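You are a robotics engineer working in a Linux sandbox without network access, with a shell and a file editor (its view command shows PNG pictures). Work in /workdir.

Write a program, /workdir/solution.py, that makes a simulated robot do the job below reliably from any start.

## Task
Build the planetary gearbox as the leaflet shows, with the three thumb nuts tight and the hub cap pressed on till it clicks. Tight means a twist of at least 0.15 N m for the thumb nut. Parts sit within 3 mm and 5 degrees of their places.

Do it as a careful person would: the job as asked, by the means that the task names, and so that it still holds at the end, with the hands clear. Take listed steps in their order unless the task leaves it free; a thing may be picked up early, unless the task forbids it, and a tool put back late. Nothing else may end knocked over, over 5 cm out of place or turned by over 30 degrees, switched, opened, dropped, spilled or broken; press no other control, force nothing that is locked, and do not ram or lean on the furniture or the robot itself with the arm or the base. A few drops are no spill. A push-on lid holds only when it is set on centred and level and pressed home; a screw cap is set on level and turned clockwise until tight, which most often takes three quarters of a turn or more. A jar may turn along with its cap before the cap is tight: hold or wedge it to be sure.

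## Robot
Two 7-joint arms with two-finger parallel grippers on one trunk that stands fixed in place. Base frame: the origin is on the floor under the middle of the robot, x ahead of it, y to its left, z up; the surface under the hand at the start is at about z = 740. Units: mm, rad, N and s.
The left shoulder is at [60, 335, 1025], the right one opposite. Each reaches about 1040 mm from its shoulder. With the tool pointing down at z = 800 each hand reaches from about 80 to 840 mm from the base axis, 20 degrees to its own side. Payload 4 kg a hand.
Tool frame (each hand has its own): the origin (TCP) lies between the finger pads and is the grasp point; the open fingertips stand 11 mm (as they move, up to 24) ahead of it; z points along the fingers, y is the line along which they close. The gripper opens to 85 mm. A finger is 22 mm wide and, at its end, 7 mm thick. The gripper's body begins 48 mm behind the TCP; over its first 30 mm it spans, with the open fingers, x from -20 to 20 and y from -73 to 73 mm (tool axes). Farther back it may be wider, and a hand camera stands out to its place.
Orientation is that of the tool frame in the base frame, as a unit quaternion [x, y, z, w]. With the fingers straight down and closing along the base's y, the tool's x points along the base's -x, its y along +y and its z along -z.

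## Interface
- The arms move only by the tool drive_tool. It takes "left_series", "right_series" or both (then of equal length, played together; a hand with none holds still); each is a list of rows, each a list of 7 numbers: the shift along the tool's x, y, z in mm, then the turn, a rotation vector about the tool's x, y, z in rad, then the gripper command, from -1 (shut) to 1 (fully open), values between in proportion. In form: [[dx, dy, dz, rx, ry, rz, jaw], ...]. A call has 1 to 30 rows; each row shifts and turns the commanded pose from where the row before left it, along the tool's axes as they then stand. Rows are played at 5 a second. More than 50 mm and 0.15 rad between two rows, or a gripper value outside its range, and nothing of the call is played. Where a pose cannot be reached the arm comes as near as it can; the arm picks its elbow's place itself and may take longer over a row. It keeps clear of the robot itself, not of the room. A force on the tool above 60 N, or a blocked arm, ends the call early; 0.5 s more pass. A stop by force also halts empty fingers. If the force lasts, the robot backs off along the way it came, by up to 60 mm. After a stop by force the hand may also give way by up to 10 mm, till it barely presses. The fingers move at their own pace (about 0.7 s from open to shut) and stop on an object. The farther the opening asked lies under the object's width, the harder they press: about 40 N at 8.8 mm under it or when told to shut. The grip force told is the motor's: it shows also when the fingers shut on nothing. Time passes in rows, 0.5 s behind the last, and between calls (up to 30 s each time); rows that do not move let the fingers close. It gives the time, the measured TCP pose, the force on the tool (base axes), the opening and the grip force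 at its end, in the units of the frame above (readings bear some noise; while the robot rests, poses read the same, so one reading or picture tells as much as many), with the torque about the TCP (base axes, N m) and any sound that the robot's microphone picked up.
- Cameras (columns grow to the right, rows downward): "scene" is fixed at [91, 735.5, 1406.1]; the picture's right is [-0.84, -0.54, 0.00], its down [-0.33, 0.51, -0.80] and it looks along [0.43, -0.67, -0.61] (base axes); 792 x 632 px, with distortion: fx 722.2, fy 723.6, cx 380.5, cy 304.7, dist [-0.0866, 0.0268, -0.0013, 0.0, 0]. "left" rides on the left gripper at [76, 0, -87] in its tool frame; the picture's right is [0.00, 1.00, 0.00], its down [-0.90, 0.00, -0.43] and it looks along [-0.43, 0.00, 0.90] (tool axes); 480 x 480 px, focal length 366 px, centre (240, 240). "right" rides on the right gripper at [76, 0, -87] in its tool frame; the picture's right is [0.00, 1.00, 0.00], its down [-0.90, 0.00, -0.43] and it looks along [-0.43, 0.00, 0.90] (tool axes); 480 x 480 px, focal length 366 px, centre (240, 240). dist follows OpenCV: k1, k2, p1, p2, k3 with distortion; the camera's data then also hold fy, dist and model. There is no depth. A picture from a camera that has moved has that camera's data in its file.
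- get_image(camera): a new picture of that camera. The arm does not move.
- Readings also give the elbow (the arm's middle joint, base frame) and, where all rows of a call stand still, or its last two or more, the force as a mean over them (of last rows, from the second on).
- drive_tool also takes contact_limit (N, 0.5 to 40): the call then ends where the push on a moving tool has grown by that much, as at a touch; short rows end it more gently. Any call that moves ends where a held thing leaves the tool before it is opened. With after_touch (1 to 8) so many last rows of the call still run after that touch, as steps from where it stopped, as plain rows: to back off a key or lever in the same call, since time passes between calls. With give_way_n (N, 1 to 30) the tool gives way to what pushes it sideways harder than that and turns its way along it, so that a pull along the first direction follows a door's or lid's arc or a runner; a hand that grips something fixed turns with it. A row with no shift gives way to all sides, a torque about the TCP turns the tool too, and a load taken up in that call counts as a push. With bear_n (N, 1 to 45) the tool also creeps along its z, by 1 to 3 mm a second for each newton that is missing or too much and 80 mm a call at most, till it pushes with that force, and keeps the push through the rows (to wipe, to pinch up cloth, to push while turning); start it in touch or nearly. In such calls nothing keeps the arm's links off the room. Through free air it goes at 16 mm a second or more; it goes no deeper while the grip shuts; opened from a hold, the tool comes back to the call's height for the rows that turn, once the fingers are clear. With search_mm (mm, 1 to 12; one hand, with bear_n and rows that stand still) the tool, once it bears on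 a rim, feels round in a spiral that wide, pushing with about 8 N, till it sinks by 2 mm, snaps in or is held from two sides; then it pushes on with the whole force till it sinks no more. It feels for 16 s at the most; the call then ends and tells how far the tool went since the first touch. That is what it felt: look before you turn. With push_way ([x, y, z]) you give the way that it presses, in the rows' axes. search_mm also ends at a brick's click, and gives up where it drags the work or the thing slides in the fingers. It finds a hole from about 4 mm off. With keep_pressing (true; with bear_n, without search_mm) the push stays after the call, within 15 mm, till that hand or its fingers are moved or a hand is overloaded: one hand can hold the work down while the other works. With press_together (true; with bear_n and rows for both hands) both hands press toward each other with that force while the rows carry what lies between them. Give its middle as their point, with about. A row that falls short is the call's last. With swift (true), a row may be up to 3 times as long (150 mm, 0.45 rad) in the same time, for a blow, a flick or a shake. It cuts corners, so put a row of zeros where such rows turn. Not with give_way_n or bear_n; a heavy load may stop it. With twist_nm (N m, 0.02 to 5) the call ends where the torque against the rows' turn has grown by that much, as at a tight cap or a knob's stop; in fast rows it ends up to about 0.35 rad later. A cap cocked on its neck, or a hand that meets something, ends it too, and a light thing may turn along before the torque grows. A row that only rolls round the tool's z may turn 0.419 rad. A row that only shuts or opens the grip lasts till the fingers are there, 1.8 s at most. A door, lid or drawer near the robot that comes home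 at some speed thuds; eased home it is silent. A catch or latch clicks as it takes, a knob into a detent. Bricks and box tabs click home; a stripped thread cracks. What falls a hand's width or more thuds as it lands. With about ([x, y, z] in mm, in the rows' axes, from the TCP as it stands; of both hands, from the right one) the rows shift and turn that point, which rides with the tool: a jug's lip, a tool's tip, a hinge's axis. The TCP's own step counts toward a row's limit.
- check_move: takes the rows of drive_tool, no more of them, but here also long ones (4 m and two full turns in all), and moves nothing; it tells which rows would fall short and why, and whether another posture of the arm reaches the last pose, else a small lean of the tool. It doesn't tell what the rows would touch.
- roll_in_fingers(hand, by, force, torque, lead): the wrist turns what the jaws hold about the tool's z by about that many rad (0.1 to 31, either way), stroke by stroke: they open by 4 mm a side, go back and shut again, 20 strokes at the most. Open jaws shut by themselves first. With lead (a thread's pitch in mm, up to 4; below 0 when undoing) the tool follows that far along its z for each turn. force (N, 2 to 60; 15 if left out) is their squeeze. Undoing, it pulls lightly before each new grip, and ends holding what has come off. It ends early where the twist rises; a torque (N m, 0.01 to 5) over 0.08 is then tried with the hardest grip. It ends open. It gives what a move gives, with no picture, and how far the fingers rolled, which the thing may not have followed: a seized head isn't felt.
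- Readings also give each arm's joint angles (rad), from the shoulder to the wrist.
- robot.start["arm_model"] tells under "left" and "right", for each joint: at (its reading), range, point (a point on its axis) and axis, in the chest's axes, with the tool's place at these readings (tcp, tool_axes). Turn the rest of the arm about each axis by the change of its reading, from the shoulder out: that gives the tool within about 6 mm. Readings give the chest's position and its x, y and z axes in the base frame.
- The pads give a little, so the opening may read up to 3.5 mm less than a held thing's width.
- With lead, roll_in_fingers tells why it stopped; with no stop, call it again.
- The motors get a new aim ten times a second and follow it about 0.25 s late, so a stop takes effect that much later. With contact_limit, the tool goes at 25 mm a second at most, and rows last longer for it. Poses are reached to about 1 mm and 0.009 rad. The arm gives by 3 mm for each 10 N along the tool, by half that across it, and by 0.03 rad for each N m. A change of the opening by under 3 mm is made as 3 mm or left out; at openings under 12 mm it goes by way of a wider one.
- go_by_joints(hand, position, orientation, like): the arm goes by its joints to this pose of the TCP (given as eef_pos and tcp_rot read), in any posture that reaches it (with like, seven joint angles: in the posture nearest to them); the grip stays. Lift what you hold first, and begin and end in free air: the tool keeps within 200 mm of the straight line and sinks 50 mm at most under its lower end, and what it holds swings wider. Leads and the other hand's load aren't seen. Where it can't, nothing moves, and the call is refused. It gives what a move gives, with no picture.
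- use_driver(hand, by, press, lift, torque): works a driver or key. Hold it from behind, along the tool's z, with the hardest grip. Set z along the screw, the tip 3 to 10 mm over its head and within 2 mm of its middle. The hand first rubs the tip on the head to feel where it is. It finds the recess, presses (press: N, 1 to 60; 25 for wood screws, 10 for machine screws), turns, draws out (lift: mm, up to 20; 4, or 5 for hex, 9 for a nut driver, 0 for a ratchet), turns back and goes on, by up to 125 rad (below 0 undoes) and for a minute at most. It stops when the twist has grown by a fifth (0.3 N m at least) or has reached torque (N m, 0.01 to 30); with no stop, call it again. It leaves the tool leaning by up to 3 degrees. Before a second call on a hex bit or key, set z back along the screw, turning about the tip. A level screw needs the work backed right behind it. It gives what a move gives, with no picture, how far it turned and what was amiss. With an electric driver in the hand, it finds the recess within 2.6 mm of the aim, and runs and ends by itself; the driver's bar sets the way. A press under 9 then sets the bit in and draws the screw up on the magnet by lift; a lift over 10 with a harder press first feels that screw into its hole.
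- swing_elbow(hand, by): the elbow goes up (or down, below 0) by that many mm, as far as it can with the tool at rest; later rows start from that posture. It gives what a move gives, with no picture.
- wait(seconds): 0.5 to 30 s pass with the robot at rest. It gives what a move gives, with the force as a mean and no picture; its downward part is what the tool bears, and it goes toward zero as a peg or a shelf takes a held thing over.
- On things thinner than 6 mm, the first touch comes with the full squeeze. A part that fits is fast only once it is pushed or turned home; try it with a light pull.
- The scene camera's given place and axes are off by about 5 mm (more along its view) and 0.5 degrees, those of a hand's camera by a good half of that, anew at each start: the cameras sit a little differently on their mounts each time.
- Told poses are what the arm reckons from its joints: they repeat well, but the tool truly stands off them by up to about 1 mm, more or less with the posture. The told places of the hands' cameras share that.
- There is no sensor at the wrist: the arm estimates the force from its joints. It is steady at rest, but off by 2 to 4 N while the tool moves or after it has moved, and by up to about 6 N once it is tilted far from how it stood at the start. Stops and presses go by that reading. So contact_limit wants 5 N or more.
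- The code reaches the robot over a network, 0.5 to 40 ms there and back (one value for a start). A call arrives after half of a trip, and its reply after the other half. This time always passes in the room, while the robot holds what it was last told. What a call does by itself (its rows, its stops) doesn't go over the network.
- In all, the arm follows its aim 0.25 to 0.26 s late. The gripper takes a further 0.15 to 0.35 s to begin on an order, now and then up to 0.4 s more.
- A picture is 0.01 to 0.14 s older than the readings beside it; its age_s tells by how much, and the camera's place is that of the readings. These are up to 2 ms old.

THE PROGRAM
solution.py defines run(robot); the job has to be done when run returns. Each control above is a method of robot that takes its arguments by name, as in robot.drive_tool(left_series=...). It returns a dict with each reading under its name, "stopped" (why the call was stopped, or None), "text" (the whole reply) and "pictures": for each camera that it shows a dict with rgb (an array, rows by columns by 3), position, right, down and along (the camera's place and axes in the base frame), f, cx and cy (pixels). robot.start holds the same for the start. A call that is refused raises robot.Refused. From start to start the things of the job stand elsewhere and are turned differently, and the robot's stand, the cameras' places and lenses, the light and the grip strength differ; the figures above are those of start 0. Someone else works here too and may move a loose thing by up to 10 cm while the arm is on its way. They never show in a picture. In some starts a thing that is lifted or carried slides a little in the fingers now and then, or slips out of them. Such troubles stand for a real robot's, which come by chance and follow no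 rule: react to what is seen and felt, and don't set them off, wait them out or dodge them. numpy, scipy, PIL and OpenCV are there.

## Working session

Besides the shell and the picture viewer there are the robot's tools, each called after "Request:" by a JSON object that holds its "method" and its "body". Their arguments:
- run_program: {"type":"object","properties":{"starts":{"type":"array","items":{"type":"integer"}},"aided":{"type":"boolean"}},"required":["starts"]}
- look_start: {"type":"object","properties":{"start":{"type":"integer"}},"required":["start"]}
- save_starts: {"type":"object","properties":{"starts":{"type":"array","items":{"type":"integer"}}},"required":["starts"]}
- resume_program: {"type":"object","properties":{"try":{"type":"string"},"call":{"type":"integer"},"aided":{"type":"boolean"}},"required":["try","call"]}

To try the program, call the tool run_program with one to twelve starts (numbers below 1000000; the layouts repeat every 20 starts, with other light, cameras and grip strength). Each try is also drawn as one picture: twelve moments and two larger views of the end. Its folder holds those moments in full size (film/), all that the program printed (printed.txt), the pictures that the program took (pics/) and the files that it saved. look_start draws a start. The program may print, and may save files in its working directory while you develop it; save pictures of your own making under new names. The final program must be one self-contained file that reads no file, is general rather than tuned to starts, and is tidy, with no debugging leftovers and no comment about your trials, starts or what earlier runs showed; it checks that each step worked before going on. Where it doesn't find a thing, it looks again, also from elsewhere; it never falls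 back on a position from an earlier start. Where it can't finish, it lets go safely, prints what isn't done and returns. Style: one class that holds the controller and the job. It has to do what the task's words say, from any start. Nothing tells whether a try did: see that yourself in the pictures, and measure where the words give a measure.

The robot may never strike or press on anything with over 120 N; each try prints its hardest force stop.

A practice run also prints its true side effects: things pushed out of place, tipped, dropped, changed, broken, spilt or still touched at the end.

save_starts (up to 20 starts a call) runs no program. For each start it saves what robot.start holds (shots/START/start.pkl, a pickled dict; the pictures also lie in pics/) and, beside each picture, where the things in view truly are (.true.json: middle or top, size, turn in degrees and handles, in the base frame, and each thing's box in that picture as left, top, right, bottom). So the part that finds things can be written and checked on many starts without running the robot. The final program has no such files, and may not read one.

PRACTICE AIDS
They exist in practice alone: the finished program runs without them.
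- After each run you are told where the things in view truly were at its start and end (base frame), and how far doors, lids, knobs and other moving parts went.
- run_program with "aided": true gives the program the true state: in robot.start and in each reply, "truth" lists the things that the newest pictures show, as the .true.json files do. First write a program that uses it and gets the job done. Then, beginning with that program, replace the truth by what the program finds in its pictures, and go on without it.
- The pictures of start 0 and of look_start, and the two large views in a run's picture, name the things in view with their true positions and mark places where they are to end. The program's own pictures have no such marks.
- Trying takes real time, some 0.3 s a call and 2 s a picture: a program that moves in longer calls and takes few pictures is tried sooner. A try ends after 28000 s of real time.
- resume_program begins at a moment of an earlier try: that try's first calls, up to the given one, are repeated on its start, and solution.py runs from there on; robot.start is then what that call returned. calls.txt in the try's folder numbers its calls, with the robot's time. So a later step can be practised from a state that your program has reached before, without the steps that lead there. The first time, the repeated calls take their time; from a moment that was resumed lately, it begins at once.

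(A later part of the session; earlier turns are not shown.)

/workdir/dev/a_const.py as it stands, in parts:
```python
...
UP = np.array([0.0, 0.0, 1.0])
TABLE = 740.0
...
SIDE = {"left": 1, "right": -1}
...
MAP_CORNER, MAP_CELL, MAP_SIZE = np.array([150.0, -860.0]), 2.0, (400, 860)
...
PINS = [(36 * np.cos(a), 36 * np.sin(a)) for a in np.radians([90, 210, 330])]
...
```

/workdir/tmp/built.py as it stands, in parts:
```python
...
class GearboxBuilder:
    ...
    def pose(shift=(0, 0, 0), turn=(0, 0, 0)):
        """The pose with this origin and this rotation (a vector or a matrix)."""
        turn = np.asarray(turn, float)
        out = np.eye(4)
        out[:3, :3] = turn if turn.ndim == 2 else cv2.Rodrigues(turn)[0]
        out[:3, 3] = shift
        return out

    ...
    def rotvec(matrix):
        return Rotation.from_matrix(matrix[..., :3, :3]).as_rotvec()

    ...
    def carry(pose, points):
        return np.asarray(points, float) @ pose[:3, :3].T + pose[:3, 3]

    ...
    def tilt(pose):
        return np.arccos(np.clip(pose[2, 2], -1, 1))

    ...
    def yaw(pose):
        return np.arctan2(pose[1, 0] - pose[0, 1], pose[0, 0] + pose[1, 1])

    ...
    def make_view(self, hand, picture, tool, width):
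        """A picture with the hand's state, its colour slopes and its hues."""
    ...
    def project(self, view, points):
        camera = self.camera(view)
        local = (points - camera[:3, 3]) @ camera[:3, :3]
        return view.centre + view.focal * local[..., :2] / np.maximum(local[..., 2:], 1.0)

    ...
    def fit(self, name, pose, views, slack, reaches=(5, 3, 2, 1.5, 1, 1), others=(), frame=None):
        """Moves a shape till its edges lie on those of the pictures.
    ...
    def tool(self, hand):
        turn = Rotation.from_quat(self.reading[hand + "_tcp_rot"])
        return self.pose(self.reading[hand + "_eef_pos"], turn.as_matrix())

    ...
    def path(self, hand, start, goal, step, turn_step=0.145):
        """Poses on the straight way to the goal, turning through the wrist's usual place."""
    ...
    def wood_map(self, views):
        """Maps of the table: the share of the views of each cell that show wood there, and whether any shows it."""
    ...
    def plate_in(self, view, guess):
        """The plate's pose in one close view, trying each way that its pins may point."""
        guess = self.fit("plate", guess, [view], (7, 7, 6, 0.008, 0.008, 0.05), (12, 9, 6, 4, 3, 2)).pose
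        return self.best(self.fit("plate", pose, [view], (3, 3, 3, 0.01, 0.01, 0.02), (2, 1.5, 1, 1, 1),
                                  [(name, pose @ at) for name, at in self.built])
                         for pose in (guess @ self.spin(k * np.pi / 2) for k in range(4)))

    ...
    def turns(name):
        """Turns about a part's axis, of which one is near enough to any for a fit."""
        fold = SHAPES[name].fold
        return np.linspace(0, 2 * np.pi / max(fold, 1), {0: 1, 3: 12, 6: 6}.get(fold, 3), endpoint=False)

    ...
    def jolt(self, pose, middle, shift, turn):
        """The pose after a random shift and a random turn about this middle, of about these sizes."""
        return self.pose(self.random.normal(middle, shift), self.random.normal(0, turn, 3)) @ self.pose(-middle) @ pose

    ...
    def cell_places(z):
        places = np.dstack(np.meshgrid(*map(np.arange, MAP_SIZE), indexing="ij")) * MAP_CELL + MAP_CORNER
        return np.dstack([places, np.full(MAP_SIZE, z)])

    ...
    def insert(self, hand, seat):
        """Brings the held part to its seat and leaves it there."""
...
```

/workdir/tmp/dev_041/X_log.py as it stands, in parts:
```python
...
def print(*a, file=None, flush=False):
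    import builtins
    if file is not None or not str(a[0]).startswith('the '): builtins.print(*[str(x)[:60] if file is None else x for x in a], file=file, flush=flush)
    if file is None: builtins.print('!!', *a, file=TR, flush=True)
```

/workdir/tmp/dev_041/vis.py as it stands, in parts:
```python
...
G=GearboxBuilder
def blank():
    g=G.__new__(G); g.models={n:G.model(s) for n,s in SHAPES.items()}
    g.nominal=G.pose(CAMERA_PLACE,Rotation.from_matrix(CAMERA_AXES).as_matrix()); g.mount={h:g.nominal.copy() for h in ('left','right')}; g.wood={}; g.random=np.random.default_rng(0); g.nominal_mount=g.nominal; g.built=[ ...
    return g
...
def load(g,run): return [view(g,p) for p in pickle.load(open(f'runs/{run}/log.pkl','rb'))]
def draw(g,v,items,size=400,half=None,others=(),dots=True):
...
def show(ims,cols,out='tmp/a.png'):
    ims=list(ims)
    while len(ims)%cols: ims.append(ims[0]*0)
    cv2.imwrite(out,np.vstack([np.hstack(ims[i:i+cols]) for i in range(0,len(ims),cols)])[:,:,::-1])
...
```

```bash
cd /workdir && cat dev/vis.py dev/X_log.py dev/F.py dev/S.py dev/SF.py dev/resume.sh; cat tmp/ed.py
```

```text
import sys,pickle,numpy as np,cv2,glob
np.set_printoptions(suppress=True,linewidth=200,precision=2)
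import os; os.chdir('/workdir')
src=''.join(open(f).read() for f in ['dev/a_head.py','dev/a_const.py']+sorted(glob.glob('dev/[b-y]_*.py')))
open('tmp/built.py','w').write(src); sys.path.insert(0,'/workdir/tmp')
from built import *
import built
G=GearboxBuilder
def blank():
    g=G.__new__(G); g.models={n:G.model(s) for n,s in SHAPES.items()}
    g.nominal=G.pose(CAMERA_PLACE,Rotation.from_matrix(CAMERA_AXES).as_matrix()); g.mount={h:g.nominal.copy() for h in ('left','right')}; g.wood={}; g.random=np.random.default_rng(0); g.nominal_mount=g.nominal; g.built=[]; g.plate=None; g.held=None; g.boards=[]; g.ground=np.full(MAP_SIZE,TABLE,np.float32); g.clutter=g.ground.copy(); g.table_ends=dict.fromkeys(SIDE,np.inf); g.top_of_table=np.ones(MAP_SIZE,bool)
    return g
def view(g,p):
    R=Rotation.from_matrix(np.array([p['right'],p['down'],p['along']]).T).as_matrix()@g.nominal[:3,:3].T
    v=g.make_view(p['hand'],p,G.pose(p['tcp'][0],R),p['width']); v.rgb=p['rgb']; v.tag=p['tag']; return v
def load(g,run): return [view(g,p) for p in pickle.load(open(f'runs/{run}/log.pkl','rb'))]
def draw(g,v,items,size=400,half=None,others=(),dots=True):
    n,P=items[0]; m=g.models[n]; c=g.project(v,g.carry(P,m.middle))
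    if half is None:
        half=np.abs(g.project(v,g.carry(P,np.vstack(m.hulls)))-c).max()*1.25
    s=size/2/half; A=np.array([[s,0,size/2-s*c[0]],[0,s,size/2-s*c[1]]])
    im=cv2.warpAffine(v.rgb,A,(size,size),flags=cv2.INTER_CUBIC)
    for n,P in items if dots else []:
        pts,w=g.visible_edges(g.models[n],P,v,others)
        for q in g.project(v,g.carry(P,pts)):
            q=A@[q[0],q[1],1]; cv2.circle(im,(int(round(q[0]*8)),int(round(q[1]*8))),6,(255,0,255),-1,cv2.LINE_AA,3)
    return im
def label(im,t):
    cv2.putText(im,t,(2,12),0,.42,(0,0,0),3); cv2.putText(im,t,(2,12),0,.42,(255,255,255),1); return im
def show(ims,cols,out='tmp/a.png'):
    ims=list(ims)
    while len(ims)%cols: ims.append(ims[0]*0)
    cv2.imwrite(out,np.vstack([np.hstack(ims[i:i+cols]) for i in range(0,len(ims),cols)])[:,:,::-1])
def refine(g,name,data,slack=(3,3,3,.05,.05,.1),fix=(),iters=4,reach=1.2):
    """data: list of (views,pose). prints dr,dz per rim (joint least squares)."""
    m=g.models[name]; sh=m.shape
    rims=[Rim(z,o,s.x,s.y) for s in sh.solids for o in (s.outer,) for z,k in ((s.foot,'f'),(s.top,'t')) if o and k in s.edges]+list(sh.rims)
    keys=[]; ids=[]
    for r in rims:
        k=(round(r.z,2),round(float(np.linalg.norm(g.polygon(r.outline),axis=1).max()),2))
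        if k not in keys: keys.append(k)
        ids+=[keys.index(k)]*len(g.along_outline(r.outline,sh.gap)[0])
    ids=np.array(ids); K=len(keys); base=m.points.copy(); nrm=np.c_[m.ways[:,1],-m.ways[:,0],0*m.ways[:,0]]; x=np.zeros(2*K)
    vis=[]
    for views,P in data:
        vv=[]
        for v in views:
            pts,_=g.visible_edges(m,P,v,()); S=set(map(tuple,pts)); vv.append(np.array([tuple(p) in S for p in base]))
        vis.append(vv)
    poses=[P for _,P in data]
    for it in range(iters):
        H=np.eye(2*K)/1.0**2; b=-x/1.0**2; sup=np.zeros(K); cnt=np.zeros(K); sol=[]
        for k,c in fix: H[2*k+c,2*k+c]+=1e6
        pts=base+nrm*x[2*ids,None]+np.outer(x[2*ids+1],UP)
        for (views,_),P,vv in zip(data,poses,vis):
            A=[];B=[];e=[];w=[]
            for v,s in zip(views,vv):
                if not s.any(): continue
                W=g.carry(P,pts[s]); cam=g.camera(v); px,ac,miss,wt=g.match_edges(v,W,m.ways[s]@P[:3,:3].T,reach)
                pull=np.c_[ac,-((px-v.centre)*ac).sum(1)/v.focal]@cam[:3,:3].T*(v.focal/((W-cam[:3,3])@cam[:3,2]))[:,None]
                A.append(np.c_[pull,np.cross(W-P[:3,3],pull)]); Bi=np.zeros((len(W),2*K)); i=np.arange(len(W))
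                Bi[i,2*ids[s]]=(pull*(nrm[s]@P[:3,:3].T)).sum(1); Bi[i,2*ids[s]+1]=pull@P[:3,2]; B.append(Bi); e.append(miss); w.append(wt)
                np.add.at(sup,ids[s],wt); np.add.at(cnt,ids[s],1)
            A,B,e,w=np.vstack(A),np.vstack(B),np.concatenate(e),np.concatenate(w)
            Hi=np.linalg.inv(A.T*w@A+np.diag(1/np.square(slack))); AB=A.T*w@B
            H+=B.T*w@B-AB.T@Hi@AB; b+=B.T*w@e-AB.T@Hi@(A.T*w@e); sol.append((Hi,A.T*w@e,AB))
        dx=np.linalg.solve(H,b); x+=dx
        for i,(Hi,ae,AB) in enumerate(sol):
            c=Hi@(ae-AB@dx); o=poses[i][:3,3]; poses[i]=g.pose(o+c[:3],c[3:])@g.pose(-o)@poses[i]
    print(name)
    for k,key in enumerate(keys): print(f'  {k}: z {key[0]} -> {key[0]+x[2*k+1]:.2f}   r {key[1]} -> {key[1]+x[2*k]:.2f}   support {sup[k]/max(cnt[k],1):.2f} n {int(cnt[k])}')
    return poses
def load2(run):
    d=pickle.load(open(f'runs/{run}/log.pkl','rb')); g=blank(); g.mount=d['mount']; g.wood=d['wood']; g.plate=d['plate']; g.boards=d['boards']; g.built=[]; g.d=d
    class Lazy:
        tags=[p['tag'] for p in d['log']]
        def __len__(s): return len(d['log'])
        def __getitem__(s,i):
            if isinstance(i,slice): return [s[k] for k in range(*i.indices(len(s)))]
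            p=dict(d['log'][i]); p['rgb']=cv2.imdecode(p['rgb'],1); v=g.make_view(p['hand'],p,p['tool'],p['width']); v.rgb=p['rgb']; v.tag=p['tag']; v.t=p['t']; return v
    return g,Lazy()
def at_view(g,i,key=None):
    """state as at view i; maps from the state with this key (default: that step's)"""
    import zlib
    p=g.d['log'][i]; key=len(p['built']) if key is None else key
    st=pickle.loads(zlib.decompress(g.d['states'][key][1]))
    for k in ('ground','clutter','top_of_table','table_ends','boards','sightings'): setattr(g,k,st[k])
    g.plate=p['plate']; g.built=p['built']
def masked(g,v,colour,c,half=80,size=400):
    s=size/2/half; A=np.array([[s,0,size/2-s*c[0]],[0,s,size/2-s*c[1]]]); im=cv2.warpAffine(v.rgb,A,(size,size),flags=cv2.INTER_CUBIC)
    for b in g.blobs(v,colour):
        cs=cv2.findContours(cv2.warpAffine(b.filled,A,(size,size),flags=cv2.INTER_NEAREST),cv2.RETR_EXTERNAL,cv2.CHAIN_APPROX_SIMPLE)[0]
        cv2.drawContours(im,cs,-1,(0,255,255) if b.cut else (255,0,255),1)
        q=A@[*b.pixel,1]; cv2.putText(im,f'{b.area:.0f}',(int(q[0]),int(q[1])),0,.4,(0,255,0),1)
    return im


import pickle, time, traceback, functools
np.set_printoptions(suppress=True, linewidth=200, precision=2)
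TR = open('trace.txt', 'w')


def tr(*a):
    print(*a, file=TR, flush=True)


def ps(P):
    return f"{P[:3, 3]} r{np.degrees(Rotation.from_matrix(P[:3, :3]).as_rotvec()).round(1)}"


class Tap:
    def __init__(s, robot):
        s.r, s.n, s.start, s.Refused, s.calls = robot, 0, dict(robot.start), robot.Refused, []

    def __getattr__(s, name):
        def f(**kw):
            out = getattr(s.r, name)(**kw)
            s.n += 1
            if name != 'get_image':
                h = kw.get('hand') or ('left' if 'left_series' in kw else 'right')
                s.calls.append((s.n, name, kw, {k: v for k, v in out.items() if k != 'pictures'}))
                o = {k: v for k, v in kw.items() if not k.endswith('series') and k != 'hand'}
                if out.get('heard'): tr(f"    #{s.n} HEARD {out['heard']}")
                if name != 'check_move' and out.get('stopped') and 'as much as was asked' not in out['stopped']:
                    tr(f"    #{s.n} t{out['t']:.0f} {name} {o} pos{np.array(out[h + '_eef_pos'])} F{np.array(out[h + '_force'])} w{out[h + '_width']} stop={str(out['stopped'])[:int(s.__dict__.get('chars', 110))]}")
            return out
        return f


class Dev(GearboxBuilder):
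    def __init__(self, robot):
        super().__init__(Tap(robot))
        self.log, self.tag, self.states, self.t0 = [], '', {}, time.time()

    def make_view(self, hand, picture, tool, width):
        v = super().make_view(hand, picture, tool, width)
        import sys
        f, names = sys._getframe(2), []
        while f and len(names) < 3:
            names.append(f.f_code.co_name); f = f.f_back
        self.log.append(dict(hand=hand, rgb=cv2.imencode('.png', picture['rgb'])[1], f=picture['f'], cx=picture['cx'], cy=picture['cy'], tool=tool, width=width,
                             tag=(self.tag, *names), t=self.reading['t'], plate=self.plate, built=list(self.built), held=self.held and dict(vars(self.held)), call=self.robot.n))
        return v

    def keep(self, key):
        import zlib
        self.states[key] = (self.robot.n, zlib.compress(pickle.dumps({k: v for k, v in vars(self).items() if k not in ('robot', 'models', 'log', 'states', 'reading', 't0', 'rng')}), 1))
        tr(f"== {key} call {self.robot.n} t{self.reading['t']:.0f} real {time.time() - self.t0:.0f}")

    def restore(self, run, key):
        import zlib
        n, st = pickle.load(open(f'/workdir/runs/{run}/log.pkl', 'rb'))['states'][key]
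        vars(self).update(pickle.loads(zlib.decompress(st) if st[0] == 0x78 else st)); self.robot.n = n
        self.reading = self.robot.r.wait(seconds=0.5); self.robot.n += 1

    def save(self):
        pickle.dump(dict(log=self.log, mount=self.mount, wood=self.wood, plate=self.plate, boards=self.boards, states=self.states, calls=self.robot.calls), open('log.pkl', 'wb'))

    def v(self):
        return f'v{len(self.log) - 1}'

    def install(self, seat):
        self.tag = seat.name
        self.keep(len(self.built)); tr(seat.name)
        return super().install(seat)

    def fasten(self, seat):
        self.keep(f'f{len(self.built) - 1}')
        return super().fasten(seat)

    def survey(self, views):
        super().survey(views); tr('  survey', views[0].hand, self.v(), len(self.sightings))

    def find_plate(self):
        super().find_plate(); tr('  find_plate', self.v(), ps(self.plate))

    def inspect(self, name, place, *a):
        p = super().inspect(name, place, *a)
        tr('  inspect', self.v(), place.round(), p and f'{p.pose[:3, 3]} tilt {np.degrees(self.tilt(p.pose)):.0f} s{p.support:.2f}')
        return p

    def find_fallen(self, name, earlier):
        t = time.time(); p = super().find_fallen(name, earlier)
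        tr('  fallen', self.v(), p and f'{(np.linalg.inv(self.plate) @ p.pose)[:3, 3]} tilt {np.degrees(self.tilt(p.pose)):.0f} s{p.support:.2f}', f'{time.time() - t:.0f}s')
        return p

    def within_reach(self, hand, *goals):
        r = super().within_reach(hand, *goals)
        if not r: tr('  short', hand, self.robot.calls[-1][3]['text'][22:150])
        return r

    def choose_plan(self, part, seat):
        t = time.time(); p = super().choose_plan(part, seat); hold = p.hold; W = p.part.pose @ hold.tool
        tr(f'  plan {hold.hand} {"seats" if p.seats else "SHIFT"} cost {p.cost:.1f}/{hold.cost:.1f} open {hold.opening} turn {np.degrees(self.wrist_turn(hold.hand, W)).round()} in tool {np.linalg.inv(hold.tool)[:3, 3]}',
           '' if p.seats else f'to {ps(p.goal)} turn {np.degrees(self.wrist_turn(hold.hand, p.goal @ hold.tool)).round()} {time.time() - t:.0f}s')
        return p

    def pick(self, part, hold):
        ok = super().pick(part, hold)
        tr('  pick', self.v(), ok, 'w', self.width(hold.hand), 'grip', self.reading[hold.hand + '_grasp_force'])
        return ok

    def measure_held(self, view):
        a = self.held.pose
        r = super().measure_held(view); b = self.held.pose
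        d, w = b[:3, 3] - a[:3, 3], np.degrees(self.rotvec(b @ np.linalg.inv(a)))
        tr('  held', self.v(), 'shift', d, 'turn', w.round(1), f's{r.support:.2f}', 'SLID' if np.abs(d).max() > 1 or abs(w[1]) > 2 else '')
        return r

    def track_plate(self, view, *o):
        a = self.plate
        r = super().track_plate(view, *o); d, w = self.plate[:3, 3] - a[:3, 3], np.degrees(self.rotvec(self.plate @ np.linalg.inv(a)))
        if not r or np.abs(d).max() > 1.2 or abs(w[2]) > .7: tr('  plate', self.v(), d, w, r)
        return r

    def off(self, hand, target):
        T = self.tool(hand)
        return (T[:3, :3].T @ (T @ self.held.pose - self.plate @ target)[:3, 3])[:2]

    def lower(self, hand, seat, target):
        o = self.off(hand, target)
        super().lower(hand, seat, target)
        tr(f'  lower gap {self.gap(hand, target):.1f}', o, self.off(hand, target), 'turn', np.degrees(self.wrist_turn(hand, self.tool(hand))).round())

    def wriggle(self, hand, seat, target):
        super().wriggle(hand, seat, target)
        if seat.name in WRIGGLES: tr(f'  wriggle gap {self.gap(hand, target):.1f}')

    def review(self, seat):
        n = len(self.built); fits = []; orig = self.fit
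        def fit(name, *a, **k):
            f = orig(name, *a, **k)
            if name == seat.name and a[2][2] == 2: fits.append(f)
            return f
        self.fit = fit
        try: r = super().review(seat)
        finally: del self.fit
        b = max(fits, key=lambda f: f.support)
        tr('  review', self.v(), 'SEATED' if len(self.built) > n else 'STUCK' if r else 'ABSENT', (np.linalg.inv(self.plate) @ b.pose)[:3, 3] - (seat.x, seat.y, seat.z), f'tilt {np.degrees(self.tilt(b.pose)):.1f} s{b.support:.2f}', [round(float(np.degrees(self.yaw(p)) % 30)) for n, p in self.built if n in ('sun', 'planet')])
        return r

    def watch_nut(self, hand, *args):
        z, a = super().watch_nut(hand, *args)
        self.nuts = getattr(self, 'nuts', '') + f' {z:.1f}/{np.degrees(a) % 30:.1f}'
        return z, a

    def twist(self, hand, seat):
        q = super().twist(hand, seat); tr(f'  twist {q:.3f}', self.v(), self.nuts.split()[-1], 'plate', self.plate[:2, 3], f'{np.degrees(self.yaw(self.plate)):.1f}')
        return q

    def turn_nut(self, hand, seat, z, angle, opening, *a):
        f = super().turn_nut(hand, seat, z, angle, opening, *a)
        if not opening: tr(f'  hard {f} by {np.degrees(angle):.0f}')
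        return f

    def run_down(self, hand, seat):
        p = self.plate; self.nuts = ''
        try: q = super().run_down(hand, seat)
        finally: tr('   ', self.nuts)
        tr(f'  run_down {hand} force {q[1] / SLIP_LEVER:.1f} plate moved', (self.plate - p)[:2, 3], f'{np.degrees(self.yaw(self.plate) - self.yaw(p)):.1f}')
        return q

    def press_on(self, hand, tool, force):
        super().press_on(hand, tool, force); tr('  pressed', self.reading[hand + '_force'], 'Q', self.reading[hand + '_ft_torque'][2], (self.tool(hand) - tool)[:3, 3], (self.aim[hand] - tool)[:3, 3])


def print(*a, file=None, flush=False):
    import builtins
    if file is not None or not str(a[0]).startswith('the '): builtins.print(*[str(x)[:60] if file is None else x for x in a], file=file, flush=flush)
    if file is None: builtins.print('!!', *a, file=TR, flush=True)


def run(robot):
    g = Dev(robot)
    try:
        g.build()
    except Exception as e:
        tr('!! CRASH', traceback.format_exc()); print('CRASH', repr(e)[:200])
    finally:
        g.keep('end')
        g.save()


class Stress(Dev):
    """drops parts on their way on purpose"""
    def setup(self, first, seed, p=0.75, most=1, near=0.15):
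        self.rng, self.first, self.p, self.most, self.near, self.drops = np.random.default_rng(seed), first, p, most, near, {}

    def insert(self, hand, seat):
        k, rng = len(self.built), self.rng
        if k >= self.first and self.drops.get(k, 0) < self.most and rng.random() < self.p:
            self.drops[k] = self.drops.get(k, 0) + 1
            target, _ = self.placing(hand, seat, self.held.pose)
            end = self.over(target, max(HOVER, seat.entry + 10))
            start = self.lifted(self.aim[hand], max(self.rise(hand, self.aim[hand]), 0))
            way = (start - end)[:3, 3] * (1, 1, 0); far = np.linalg.norm(way); way /= far
            if rng.random() < self.near and seat.name not in ('spacer', 'nut', 'cap'):
                at = self.pose(way * rng.uniform(3, 75) + np.r_[rng.normal(0, 6, 2), 0]) @ end
                self.reach(hand, at); go, step = 12, 4
            else:
                poses = [start] + self.path(hand, start, end, 5)
                at = poses[int(rng.uniform(0, max(1 - 130 / far, 0)) * (len(poses) - 1))]
                self.travel(hand, at, step=30, rest=1); go, step = 75, 25
            tr('  DROP', seat.name, go, (self.tool(hand) @ self.held.pose)[:3, 3], (np.linalg.inv(self.plate) @ self.tool(hand) @ self.held.pose)[:3, 3])
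            self.move(hand, self.pose(-way * go) @ self.aim[hand], opening=self.held.width + 9, step=step, rest=1)
        return super().insert(hand, seat)

    def twist(self, hand, seat):
        return 1.0


def run(robot):
    g = Stress(robot)
    import os, re
    seed = int(abs(robot.start['left_eef_pos'][0] * 10 + robot.start['right_eef_pos'][1] * 100))
    tr('cwd', os.getcwd(), seed)
    g.setup((0, 0, 4, 9)[seed % 4], seed)
    try:
        g.build()
    except Exception as e:
        tr('!! CRASH', traceback.format_exc()); print('CRASH', repr(e)[:200])
    finally:
        g.keep('end')
        g.save()
#!/bin/sh
# resume.sh RUN KEY COUNT : builds the resume program, prints the call number
cd /workdir; printf "\nRUN, KEY, COUNT = '%s', %s, %s\n" "$1" "$2" "$3" > tmp/rp.py; sh dev/build.sh tmp/rp.py dev/R.py; grep "^== $(echo $2 | tr -d "'") call" runs/$1/trace.txt
def sub(f,a,b,n=1):
    f='/workdir/dev/'+f if '/' not in f else f
    s=open(f).read(); assert s.count(a)>=1,(f,a); open(f,'w').write(s.replace(a,b,n))
def between(f,a,b,new):
    f='/workdir/dev/'+f if '/' not in f else f
    s=open(f).read(); i=s.index(a); j=s.index(b,i) if b else len(s); open(f,'w').write(s[:i]+new+s[j:])
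```

```bash
cd /workdir && cat > tmp/pv.py <<'E'
import sys; sys.path.insert(0,'/workdir/dev')
from vis import *
import json
def pview(g,run,name,width=85):
    p=json.load(open(f'runs/{run}/pics/{name}.json')); p['rgb']=cv2.imread(f'runs/{run}/pics/{name}.png')[:,:,::-1].copy()
    cam=G.pose(p['position'],Rotation.from_matrix(np.array([p['right'],p['down'],p['along']]).T).as_matrix())
    v=g.make_view(name.split('_')[1],p,cam@np.linalg.inv(g.nominal),width); v.rgb=p['rgb']; v.name=name; return v
def names(run): return sorted((os.path.basename(f)[:-4] for f in glob.glob(f'runs/{run}/pics/*.png')),key=lambda s:int(s.split('_')[0]))
def learn(g,vs):
    for h in SIDE:
        w=[v for v in vs if v.hand==h]
        if w: g.wood[h]=np.median(np.vstack([v.hue[(v.light > 50) & (v.hue.sum(2) > 0.15)] for v in w]), axis=0)
E
cat > tmp/t80.py <<'E'
from pv import *
R='046_start137'; g=blank()
V={n:pview(g,R,n,14 if n.startswith('349') else 85) for n in names(R) if int(n.split('_')[0])>=331}
learn(g,[V['357_right'],V['360_left']])
true=g.pose((458,-83,740),(0,0,np.radians(-19)))
for n in ('331_left','333_left','349_right','355_right','357_right','362_left','371_left','381_left'):
    for guess in (g.pose((480,-104,740),(0,0,np.radians(-9))),true):
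        f=g.plate_in(V[n],guess); print(n,f.pose[:3,3],round(np.degrees(g.yaw(f.pose)),1),round(f.support,2),end=' | ')
    print()
radius = np.hypot(*np.mgrid[-62:63, -62:63]) * MAP_CELL
inside, outside = radius < 76, (radius > 110) & (radius < 124)
for a,b,c in (('357_right','360_left','362_left'),('366_right','369_left','371_left'),('374_right','378_left','381_left')):
    views=[V[a],V[b]]
    wood, seen = g.wood_map(views)
    score = cv2.filter2D(seen - wood, -1, inside / inside.sum())
    score += cv2.filter2D(wood, -1, 1.5 * outside / outside.sum())
    middle = g.cell_places(TABLE)[np.unravel_index(score.argmax(), MAP_SIZE)]
    view = min(views, key=lambda v: np.linalg.norm(g.project(v, middle) - v.centre + (0, 70)))
    r = g.best(g.fit("plate", g.pose(middle, angle * UP), [view],(9, 9, 3, 0.005, 0.005, 0.15), (9, 6, 4, 3, 2, 1.5, 1, 1)) for angle in np.radians(np.arange(0, 90, 10)))
    f=g.plate_in(V[c],r.pose)
    print(middle,view.name,r.pose[:3,3],np.degrees(g.yaw(r.pose)),r.support,'->',f.pose[:3,3],f.support)
# the held ring
v=V['349_right']; print('tool',v.tool[:3,3],np.degrees(g.rotvec(v.tool)))
best=None; rng=np.random.default_rng(0)
pre=V['342_right']; print('pre',pre.tool[:3,3])
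for sy in (1,-1):
  g0=v.tool@g.pose((0,sy*57.8,24.2+3),(np.pi,0,0))
  for k in range(60):
    st=g.jolt(g0,v.tool[:3,3]+(0,0,-20),3,0.2)
    f=g.fit('ring',st,[v],(3,3,5,.2,.2,.2),(10,7,5,3,2,1.5,1,1))
    if f.count>150 and (best is None or f.support>best.support): best=f
H=np.linalg.inv(v.tool)@best.pose
print(best.support,best.count,best.pose[:3,3],np.degrees(g.tilt(best.pose)),'in tool',H[:3,3],np.degrees(g.rotvec(H@g.pose(turn=(np.pi,0,0)))))
print('lowest',g.carry(best.pose,np.vstack(g.models['ring'].hulls))[:,2].min())
show([draw(g,v,[('ring',best.pose)],700,half=330)],1)
E
PYTHONPATH=tmp python3 tmp/t80.py
```

```text
Traceback (most recent call last):
  File "/workdir/tmp/t80.py", line 1, in <module>
    from pv import *
  File "/workdir/tmp/pv.py", line 2, in <module>
    from vis import *
  File "/workdir/dev/vis.py", line 1, in <module>
    import sys,pickle,numpy as np,cv2,glob
ModuleNotFoundError: No module named 'cv2'
```

```bash
cd /workdir && echo "PYTHONPATH=$PYTHONPATH"; python3 tmp/t80.py
```

```text
331_left [ 478.04 -101.91  739.64] -9.2 0.6 | 331_left [458.72 -85.05 739.47] -113.7 0.14 | 
333_left [ 481.11 -103.61  739.67] -9.1 0.62 | 333_left [461.09 -83.49 741.39] 154.1 0.14 | 
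349_right [ 478.74 -105.34  735.38] 80.8 0.14 | 349_right [461.02 -82.73 739.96] -18.8 0.56 | 
355_right [ 478.53 -105.18  739.57] -6.7 0.15 | 355_right [460.82 -82.39 739.88] -18.8 0.62 | 
357_right [ 476.74 -104.    743.28] -1.8 0.22 | 357_right [461.05 -83.3  739.86] -18.8 0.58 | 
362_left [ 478.2  -105.12  734.57] 83.1 0.15 | 362_left [458.39 -81.28 739.72] -19.0 0.57 | 
371_left [ 478.19 -104.79  733.56] -7.1 0.14 | 371_left [458.29 -81.31 739.77] -19.0 0.58 | 
381_left [ 478.56 -104.96  733.67] -7.2 0.15 | 381_left [458.48 -81.7  739.79] -19.0 0.58 | 
[ 466. -102.  740.] 357_right [ 467.74 -104.1   736.65] -1.1611714092272951 0.20401350434248497 -> [ 469.46 -105.88  733.36] 0.15268748463260337
[ 466. -100.  740.] 366_right [ 468.52 -101.19  740.31] 1.2136775699634155 0.20132662005821186 -> [ 467.25 -101.45  739.57] 0.15356132140011125
[ 464. -100.  740.] 374_right [463.11 -99.4  738.63] -2.094253703213116 0.20306527967231167 -> [462.63 -97.77 742.52] 0.14344906162849103
tool [534.95 -86.44 832.04] [-105.69 -145.6    -0.55]
pre [ 567.17 -292.87  812.16]
0.26590245641622723 233 [ 485.15 -114.4   813.05] 22.945206084365005 in tool [-11.25 -56.08  18.7 ] [  6.01 -22.49  -8.8 ]
lowest 787.9527635062993
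```

View /workdir/tmp/a.png

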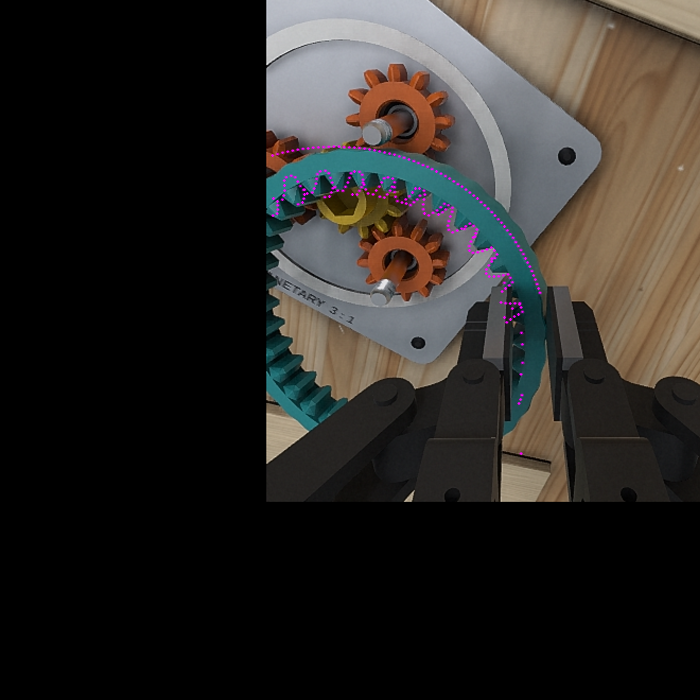

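```bash
cd /workdir && cat > tmp/t81.py <<'E'
from pv import *
R='046_start133'; g=blank()
N=names(R); print(len(N))
plate=g.pose((434,46,740),(0,0,np.radians(-89)))
rows=[]
for n in N:
    p=json.load(open(f'runs/{R}/pics/{n}.json')); k=int(n.split('_')[0])
    if k<650: continue
    cam=G.pose(p['position'],Rotation.from_matrix(np.array([p['right'],p['down'],p['along']]).T).as_matrix()); T=cam@np.linalg.inv(g.nominal)
    loc=g.carry(np.linalg.inv(plate),T[:3,3]); d=[np.hypot(*(loc[:2]-q)) for q in PINS]
    if min(d)<12 and loc[2]<110: rows.append((n,int(np.argmin(d)),loc[2]))
print(len(rows))
g.plate=None
for n,k,z in rows:
    v=pview(g,R,n,33)
    gs=[plate@g.pose((x,y,0),(0,0,a)) for x in (-4,0,4) for y in (-4,0,4) for a in (0,.08)] if g.plate is None or last!=k else [g.plate]
    f=g.best(g.fit('plate',q,[v],(3,3,1.5,.005,.005,.05),(7,5,3,2,1.5,1,1)) for q in gs); g.plate=f.pose; last=k
    b=g.best(g.fit('nut',g.plate@g.pose((*PINS[k],42.8+h),(0,0,t)),[v],(.5,.5,1.5,.005,.005,.2),(3,2,1.5,1,1)) for h in (0,2.5,5,7) for t in g.turns('nut'))
    s=np.linalg.inv(g.plate)@b.pose
    print(n,k,f'tcp z {z:.0f} plate {g.plate[:2,3]} {np.degrees(g.yaw(g.plate)):.1f} s{f.support:.2f} nut z {s[2,3]:.1f} turn {np.degrees(g.yaw(s))%30:.1f} s{b.support:.2f}')
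E
python3 tmp/t81.py
```

```text
325
98
669_left 0 tcp z 94 plate [437.13  46.36] -82.9 s0.42 nut z 42.2 turn 5.6 s0.23
674_left 0 tcp z 80 plate [437.47  46.01] -82.8 s0.40 nut z 50.4 turn 14.2 s0.62
683_left 0 tcp z 95 plate [437.13  46.28] -82.9 s0.41 nut z 49.8 turn 29.7 s0.70
690_left 0 tcp z 79 plate [436.93  46.27] -82.8 s0.41 nut z 49.3 turn 14.9 s0.69
698_left 0 tcp z 77 plate [436.44  47.41] -82.2 s0.41 nut z 48.2 turn 29.6 s0.71
705_left 0 tcp z 77 plate [437.14  47.37] -82.2 s0.40 nut z 47.9 turn 14.9 s0.70
711_left 0 tcp z 77 plate [436.77  47.77] -82.5 s0.40 nut z 47.3 turn 0.5 s0.71
717_left 0 tcp z 76 plate [437.99  48.42] -82.5 s0.40 nut z 46.7 turn 15.1 s0.67
726_left 0 tcp z 75 plate [436.04  46.92] -82.3 s0.41 nut z 45.8 turn 0.7 s0.72
735_left 0 tcp z 74 plate [434.77  47.36] -82.6 s0.40 nut z 45.2 turn 17.6 s0.67
741_left 0 tcp z 73 plate [435.81  48.14] -82.6 s0.41 nut z 44.6 turn 2.4 s0.68
748_left 0 tcp z 74 plate [437.56  48.64] -82.7 s0.40 nut z 43.6 turn 20.0 s0.67
754_left 0 tcp z 73 plate [437.21  48.17] -83.0 s0.41 nut z 43.3 turn 5.4 s0.68
761_left 0 tcp z 72 plate [437.94  45.69] -83.6 s0.40 nut z 43.1 turn 24.4 s0.66
769_left 0 tcp z 72 plate [437.68  46.21] -84.3 s0.40 nut z 42.9 turn 23.6 s0.68
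776_left 0 tcp z 71 plate [438.45  46.41] -84.1 s0.40 nut z 43.0 turn 21.2 s0.68
777_left 0 tcp z 72 plate [438.23  46.69] -84.3 s0.40 nut z 43.0 turn 22.9 s0.67
783_left 0 tcp z 71 plate [437.43  46.98] -84.3 s0.40 nut z 42.9 turn 14.2 s0.71
789_left 0 tcp z 72 plate [437.76  47.39] -84.7 s0.39 nut z 42.9 turn 14.0 s0.67
805_left 0 tcp z 88 plate [436.81  46.32] -84.7 s0.34 nut z 43.0 turn 14.1 s0.59
823_left 0 tcp z 89 plate [437.78  46.54] -84.7 s0.44 nut z 42.7 turn 13.9 s0.70
838_left 0 tcp z 89 plate [437.59  46.52] -84.8 s0.38 nut z 43.2 turn 13.0 s0.72
859_right 1 tcp z 93 plate [435.79  49.01] -84.8 s0.39 nut z 42.2 turn 25.0 s0.29
864_right 1 tcp z 80 plate [435.54  48.8 ] -84.7 s0.38 nut z 49.8 turn 18.1 s0.69
875_right 1 tcp z 95 plate [433.18  47.87] -83.4 s0.37 nut z 49.8 turn 1.7 s0.69
881_right 1 tcp z 78 plate [431.43  47.92] -83.1 s0.37 nut z 48.9 turn 17.6 s0.72
888_right 1 tcp z 77 plate [430.4   47.36] -82.5 s0.35 nut z 48.4 turn 2.2 s0.66
894_right 1 tcp z 77 plate [430.69  47.56] -82.8 s0.35 nut z 47.4 turn 17.6 s0.73
900_right 1 tcp z 76 plate [431.28  47.43] -83.0 s0.36 nut z 46.8 turn 4.5 s0.70
908_right 1 tcp z 76 plate [431.63  47.74] -83.9 s0.36 nut z 46.2 turn 21.6 s0.75
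914_right 1 tcp z 75 plate [430.83  46.97] -83.1 s0.35 nut z 45.6 turn 7.0 s0.70
920_right 1 tcp z 74 plate [430.65  47.83] -83.4 s0.36 nut z 44.6 turn 23.1 s0.74
926_right 1 tcp z 73 plate [430.73  48.2 ] -83.7 s0.35 nut z 44.3 turn 8.4 s0.71
932_right 1 tcp z 72 plate [431.68  48.2 ] -83.8 s0.36 nut z 43.4 turn 24.0 s0.71
938_right 1 tcp z 72 plate [431.15  47.51] -84.0 s0.35 nut z 42.8 turn 11.5 s0.70
944_right 1 tcp z 71 plate [431.42  47.88] -84.1 s0.36 nut z 42.7 turn 28.2 s0.70
951_right 1 tcp z 72 plate [431.79  48.02] -84.1 s0.37 nut z 42.7 turn 22.5 s0.71
959_right 1 tcp z 72 plate [431.52  48.18] -84.2 s0.36 nut z 42.9 turn 22.2 s0.71
965_right 1 tcp z 72 plate [431.1   47.85] -84.6 s0.36 nut z 42.7 turn 22.0 s0.71
966_right 1 tcp z 71 plate [430.97  48.07] -84.5 s0.36 nut z 42.6 turn 22.1 s0.72
972_right 1 tcp z 73 plate [430.92  48.1 ] -84.4 s0.35 nut z 42.6 turn 17.3 s0.73
978_right 1 tcp z 71 plate [431.28  48.23] -84.5 s0.36 nut z 42.6 turn 18.2 s0.72
994_right 1 tcp z 89 plate [431.68  47.81] -86.2 s0.13 nut z 48.6 turn 9.3 s0.21
1012_right 1 tcp z 89 plate [434.54  48.37] -84.7 s0.41 nut z 43.3 turn 17.8 s0.67
1028_right 1 tcp z 89 plate [435.86  46.57] -84.7 s0.38 nut z 42.9 turn 17.3 s0.71
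1044_right 1 tcp z 89 plate [433.75  43.71] -85.0 s0.25 nut z 43.7 turn 17.4 s0.72
1050_right 1 tcp z 96 plate [432.04  44.23] -84.3 s0.18 nut z 43.2 turn 22.8 s0.18
1056_right 1 tcp z 73 plate [431.2  45.7] -85.0 s0.24 nut z 43.1 turn 1.2 s0.26
1063_right 1 tcp z 72 plate [430.95  48.57] -85.2 s0.38 nut z 42.6 turn 17.7 s0.72
1081_right 1 tcp z 89 plate [431.39  48.45] -85.2 s0.13 nut z 49.6 turn 13.6 s0.21
1099_right 1 tcp z 89 plate [433.96  48.69] -85.5 s0.33 nut z 43.2 turn 18.1 s0.68
1117_right 1 tcp z 89 plate [436.05  46.83] -85.3 s0.37 nut z 42.8 turn 17.3 s0.70
1136_right 1 tcp z 90 plate [434.52  44.88] -84.8 s0.15 nut z 45.1 turn 16.5 s0.72
1144_right 1 tcp z 95 plate [432.05  47.  ] -85.3 s0.27 nut z 45.0 turn 19.8 s0.47
1150_right 1 tcp z 72 plate [431.39  48.73] -85.6 s0.37 nut z 42.7 turn 17.5 s0.73
1156_right 1 tcp z 73 plate [431.02  48.58] -85.8 s0.38 nut z 42.6 turn 18.3 s0.72
1174_right 1 tcp z 90 plate [431.13  47.58] -85.6 s0.15 nut z 48.1 turn 29.9 s0.22
1191_right 1 tcp z 89 plate [431.87  49.05] -85.7 s0.28 nut z 44.5 turn 5.2 s0.28
1207_right 1 tcp z 90 plate [433.53  47.85] -86.0 s0.28 nut z 50.0 turn 28.1 s0.18
1225_right 1 tcp z 89 plate [432.84  45.91] -86.7 s0.17 nut z 41.3 turn 25.2 s0.41
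1231_right 1 tcp z 95 plate [431.59  49.02] -85.8 s0.35 nut z 42.8 turn 17.7 s0.73
1237_right 1 tcp z 73 plate [431.87  48.33] -86.3 s0.36 nut z 42.7 turn 17.8 s0.73
1245_right 1 tcp z 72 plate [431.58  48.3 ] -86.3 s0.37 nut z 42.6 turn 18.4 s0.73
1264_right 1 tcp z 89 plate [432.44  46.33] -86.0 s0.13 nut z 50.6 turn 27.5 s0.22
1284_right 1 tcp z 89 plate [434.73  48.96] -86.4 s0.41 nut z 43.6 turn 17.9 s0.69
1300_right 1 tcp z 90 plate [436.47  46.89] -86.5 s0.37 nut z 42.8 turn 17.4 s0.70
1316_right 1 tcp z 90 plate [434.21  44.13] -86.8 s0.25 nut z 43.8 turn 17.8 s0.73
1322_right 1 tcp z 95 plate [432.41  45.05] -87.0 s0.18 nut z 42.7 turn 7.6 s0.19
1328_right 1 tcp z 73 plate [431.51  48.49] -86.4 s0.35 nut z 42.6 turn 17.3 s0.73
1334_right 1 tcp z 73 plate [432.    48.55] -86.9 s0.38 nut z 42.6 turn 18.1 s0.72
1353_right 1 tcp z 89 plate [432.54  47.65] -87.1 s0.13 nut z 50.1 turn 18.0 s0.23
1373_right 1 tcp z 89 plate [435.06  48.99] -86.9 s0.41 nut z 42.9 turn 16.9 s0.68
1390_right 1 tcp z 89 plate [436.53  46.98] -87.0 s0.38 nut z 43.2 turn 17.9 s0.70
1409_right 1 tcp z 89 plate [434.69  44.41] -87.2 s0.23 nut z 46.0 turn 17.6 s0.74
1434_left 2 tcp z 94 plate [433.99  47.25] -86.9 s0.33 nut z 51.2 turn 29.3 s0.23
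1441_left 2 tcp z 81 plate [434.45  47.32] -86.8 s0.30 nut z 49.4 turn 18.7 s0.66
1450_left 2 tcp z 95 plate [435.52  47.98] -86.8 s0.34 nut z 49.2 turn 4.0 s0.70
1456_left 2 tcp z 78 plate [434.93  48.26] -87.3 s0.29 nut z 48.1 turn 19.5 s0.71
1462_left 2 tcp z 78 plate [434.37  48.36] -87.8 s0.29 nut z 47.4 turn 4.8 s0.69
1470_left 2 tcp z 76 plate [434.03  49.83] -87.6 s0.28 nut z 47.1 turn 21.1 s0.71
1476_left 2 tcp z 76 plate [435.01  49.47] -88.2 s0.26 nut z 46.4 turn 5.8 s0.69
1483_left 2 tcp z 76 plate [435.58  49.1 ] -88.1 s0.26 nut z 45.7 turn 20.2 s0.70
1489_left 2 tcp z 74 plate [436.21  49.1 ] -87.9 s0.25 nut z 44.8 turn 6.1 s0.70
1496_left 2 tcp z 74 plate [436.05  49.09] -88.2 s0.26 nut z 44.5 turn 21.6 s0.71
1502_left 2 tcp z 74 plate [435.22  48.73] -88.8 s0.24 nut z 43.4 turn 7.3 s0.71
1508_left 2 tcp z 73 plate [435.74  48.52] -88.4 s0.26 nut z 43.0 turn 23.4 s0.71
1514_left 2 tcp z 72 plate [436.27  48.43] -88.5 s0.26 nut z 42.5 turn 7.2 s0.67
1520_left 2 tcp z 72 plate [436.14  48.44] -88.5 s0.26 nut z 42.4 turn 22.7 s0.70
1526_left 2 tcp z 71 plate [435.45  48.78] -88.5 s0.26 nut z 42.4 turn 29.6 s0.70
1532_left 2 tcp z 71 plate [435.44  48.47] -88.9 s0.26 nut z 42.4 turn 29.0 s0.71
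1538_left 2 tcp z 71 plate [435.89  48.43] -89.0 s0.26 nut z 42.3 turn 26.4 s0.69
1539_left 2 tcp z 71 plate [435.98  48.31] -88.9 s0.26 nut z 42.4 turn 26.0 s0.70
1545_left 2 tcp z 73 plate [435.12  47.83] -89.6 s0.25 nut z 42.2 turn 18.4 s0.64
1552_left 2 tcp z 72 plate [435.05  48.1 ] -89.2 s0.27 nut z 42.3 turn 18.3 s0.67
1570_left 2 tcp z 89 plate [434.04  46.87] -89.1 s0.41 nut z 42.9 turn 17.9 s0.63
1588_left 2 tcp z 88 plate [435.13  46.97] -89.1 s0.38 nut z 43.0 turn 19.0 s0.67
1607_left 2 tcp z 88 plate [434.98  46.44] -89.1 s0.38 nut z 43.0 turn 18.6 s0.73
1626_left 2 tcp z 89 plate [434.08  47.14] -89.0 s0.37 nut z 43.3 turn 17.4 s0.63
```

```bash
cd /workdir && cat > tmp/t82.py <<'E'
import re,glob,sys
for run in sorted(sum((glob.glob('runs/'+p) for p in sys.argv[1:]),[])):
    try: L=open(run+'/trace.txt').read().split('\n')
    except FileNotFoundError: continue
    row=None
    for l in L:
        m=re.match(r'  run_down (\w+) force (\S+)',l)
        if m:
            if row: print(row)
            row=f'{run[5:]:14s}{m[1][0]} light {m[2]}'
        m=re.match(r'  twist (\S+)',l)
        if m and row: row+=f' {float(m[1]):.3f}'
        m=re.match(r'  hard (\S+) by (\S+)',l)
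        if m and row: row+=f' H{float(m[1]):.0f}'
        m=re.match(r'  pressed \[(.*?)\]',l)
        if m and row and 'cap' not in row: row+=f' P{float(m[1].split(",")[2]):.0f}'
        if l=='wheel' and row: print(row); row=None
    if row: print(row)
E
python3 tmp/t82.py '036_*' '041_*' '044_*'
```

```text
036_start16   r light 18.6 0.100 H32 0.181 H33 0.180 P45 0.180 P45 0.179 P44 0.182 P44 0.176
036_start16   r light 18.2 0.098 H33 0.193
036_start16   l light 18.2 0.095 H32 0.143 H33 0.151 P45 0.165 P45 0.170 P45 0.176 P45 0.174
036_start18   r light 16.2 0.109 H28 0.206
036_start18   r light 16.0 0.115 H29 0.154 H29 0.168 P44 0.209
036_start18   r light 16.0 0.081 H29 0.096 H29 0.125 P44 0.180 P45 0.166 P45 0.172 P46 0.173
036_start19   r light 19.0 0.102 H34 0.198
036_start19   r light 19.4 0.107 H33 0.177 H34 0.183 P43 0.243
036_start19   r light 19.4 0.101 H34 0.195
036_start21   l light 18.8 0.104 H20 0.103 H20 0.117 P44 0.223
036_start21   l light 19.0 0.098 H20 0.094 H20 0.106 P45 0.224
036_start21   l light 19.2 0.104 H19 0.101 H20 0.109 P45 0.244
036_start23   r light 19.2 0.097 H42 0.215
036_start23   r light 19.1 0.107 H41 0.174 H42 0.182 P42 0.230
036_start23   r light 19.6 0.106 H42 0.210
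036_start33   r light 17.1 0.089 H38 0.214
036_start33   l light 18.8 0.101 H39 0.218
036_start33   r light 19.1 0.106 H39 0.181 H39 0.211
036_start37   r light 19.1 0.114 H42 0.181 H42 0.187 P44 0.181 P45 0.182 P45 0.167 P45 0.183
036_start37   r light 18.3 0.110 H42 0.201
036_start37   r light 16.8 0.091 H43 0.200
036_start9    r light 20.7 0.116 H21 0.113 H20 0.132 P43 0.224
036_start9    r light 20.1 0.112 H21 0.110 H20 0.108 P42 0.214
036_start9    l light 20.7 0.107 H21 0.104 H21 0.104 P45 0.196
041_start61   l light 19.2 0.104 H20 0.101 H19 0.101 P44 0.210
041_start61   l light 18.9 0.100 H20 0.099 H20 0.109 P43 0.196
041_start61   l light 19.3 0.111 H20 0.115 H20 0.116 P44 0.231
041_start63   r light 18.7 0.099 H21 0.095 H20 0.096 P38 0.230
041_start63   r light 19.4 0.104 H20 0.107 H20 0.104 P42 0.240
041_start63   r light 18.9 0.102 H19 0.100 H20 0.100 P42 0.231
041_start64   r light 20.8 0.117 H22 0.115 H22 0.117 P45 0.200
041_start64   r light 20.4 0.109 H22 0.106 H21 0.109 P45 0.204
041_start64   r light 21.1 0.114 H22 0.114 H22 0.115 P45 0.225
041_start68   r light 17.7 0.107 H24 0.116 H23 0.130 P45 0.243
041_start68   r light 19.2 0.117 H24 0.127 H23 0.128 P45 0.247
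041_start68   r light 18.6 0.103 H24 0.103 H23 0.118 P46 0.232
041_start70   l light 18.5 0.096 H40 0.171 H40 0.165 P44 0.162 P43 0.170 P45 0.163 P44 0.174
041_start70   r light 19.0 0.106 H39 0.179 H40 0.172 P43 0.173 P44 0.183 P44 0.176 P44 0.169
041_start70   r light 18.8 0.098 H40 0.187 H40 0.180 P41 0.178 P41 0.180 P41 0.176 P42 0.177
041_start71   r light 16.9 0.105 H35 0.135 H36 0.143 P44 0.186 P45 0.183 P45 0.185 P45 0.195
041_start71   r light 18.4 0.095 H36 0.132 H36 0.145 P45 0.192
041_start71   r light 17.2 0.093 H36 0.133 H36 0.137 P44 0.183 P44 0.188 P43 0.182 P45 0.183
041_start73   l light 15.4 0.090 H27 0.109 H27 0.115 P44 0.171 P46 0.173 P45 0.168 P46 0.177
041_start73   r light 15.1 0.069 H26 0.121 H27 0.143 P44 0.188 P46 0.188 P44 0.192
041_start73   r light 15.6 0.096 H27 0.146 H26 0.167 P45 0.210
041_start77   r light 18.0 0.094 H38 0.200
041_start77   r light 17.0 0.087 H38 0.182 H38 0.188 P45 0.181 P45 0.181 P45 0.182 P46 0.188
041_start77   r light 18.3 0.086 H38 0.191
044_start100  r light 18.1 0.104 H32 0.143 H32 0.142 P44 0.233
044_start100  r light 17.8 0.100 H33 0.176 H33 0.171 P41 0.236
044_start100  l light 18.5 0.111 H33 0.161 H33 0.148 P44 0.227
044_start102  r light 20.0 0.110 H42 0.238
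044_start102  r light 20.3 0.109 H42 0.217
044_start102  r light 19.8 0.108 H42 0.228
044_start105  r light 17.1 0.089 H36 0.155 H37 0.143 P45 0.209
044_start105  r light 17.9 0.093 H37 0.151 H37 0.167 P44 0.202
044_start106  r light 17.9 0.088 H24 0.098 H24 0.116 P44 0.231
044_start106  r light 18.6 0.109 H24 0.126 H23 0.121 P46 0.250
044_start106  r light 17.8 0.097 H24 0.102 H23 0.109 P46 0.239
044_start107  l light 21.0 0.109 H22 0.109 H21 0.110 P45 0.200
044_start107  l light 20.8 0.107 H22 0.109 H22 0.112 P44 0.218
044_start107  l light 21.1 0.129 H22 0.112 H22 0.113 P45 0.233
044_start109  r light 21.1 0.097 H22 0.111 H22 0.111 P42 0.234
044_start109  r light 21.1 0.110 H22 0.126 H22 0.113 P39 0.238
044_start109  l light 20.7 0.101 H22 0.104 H22 0.104 P44 0.236
044_start112  r light 18.8 0.102 H32 0.148 H31 0.149 P46 0.231
044_start112  r light 17.9 0.095 H32 0.136 H32 0.142 P46 0.218
044_start112  r light 17.7 0.097 H32 0.141 H31 0.141 P45 0.210
044_start114  l light 17.6 0.088 H33 0.206
044_start114  r light 18.3 0.106 H33 0.161 H33 0.159 P46 0.241
044_start114  l light 19.2 0.094 H32 0.124 H32 0.131 P45 0.200
044_start115  r light 17.6 0.086 H22 0.101 H23 0.097 P45 0.182 P45 0.185 P43 0.179 P45 0.187
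044_start115  r light 17.9 0.094 H23 0.102 H22 0.106 P45 0.205
044_start115  r light 17.5 0.099 H22 0.104 H23 0.107 P46 0.191
044_start116  l light 18.1 0.098 H23 0.101 H23 0.103 P45 0.167 P45 0.182 P45 0.182 P45 0.176
044_start116  r light 18.2 0.093 H23 0.099 H23 0.100 P45 0.192
044_start116  l light 17.9 0.095 H22 0.112 H22 0.117 P44 0.192
044_start118  r light 20.7 0.118 H22 0.107 H22 0.107 P44 0.226
044_start118  r light 21.1 0.112 H22 0.120 H22 0.111 P43 0.232
044_start118  r light 21.0 0.115 H22 0.117 H22 0.114 P44 0.227
044_start119  r light 17.5 0.093 H29 0.182 H30 0.181 P41 0.206
044_start119  r light 18.2 0.100 H30 0.125 H30 0.137 P42 0.199
044_start119  r light 17.7 0.093 H30 0.135 H30 0.143 P44 0.205
```

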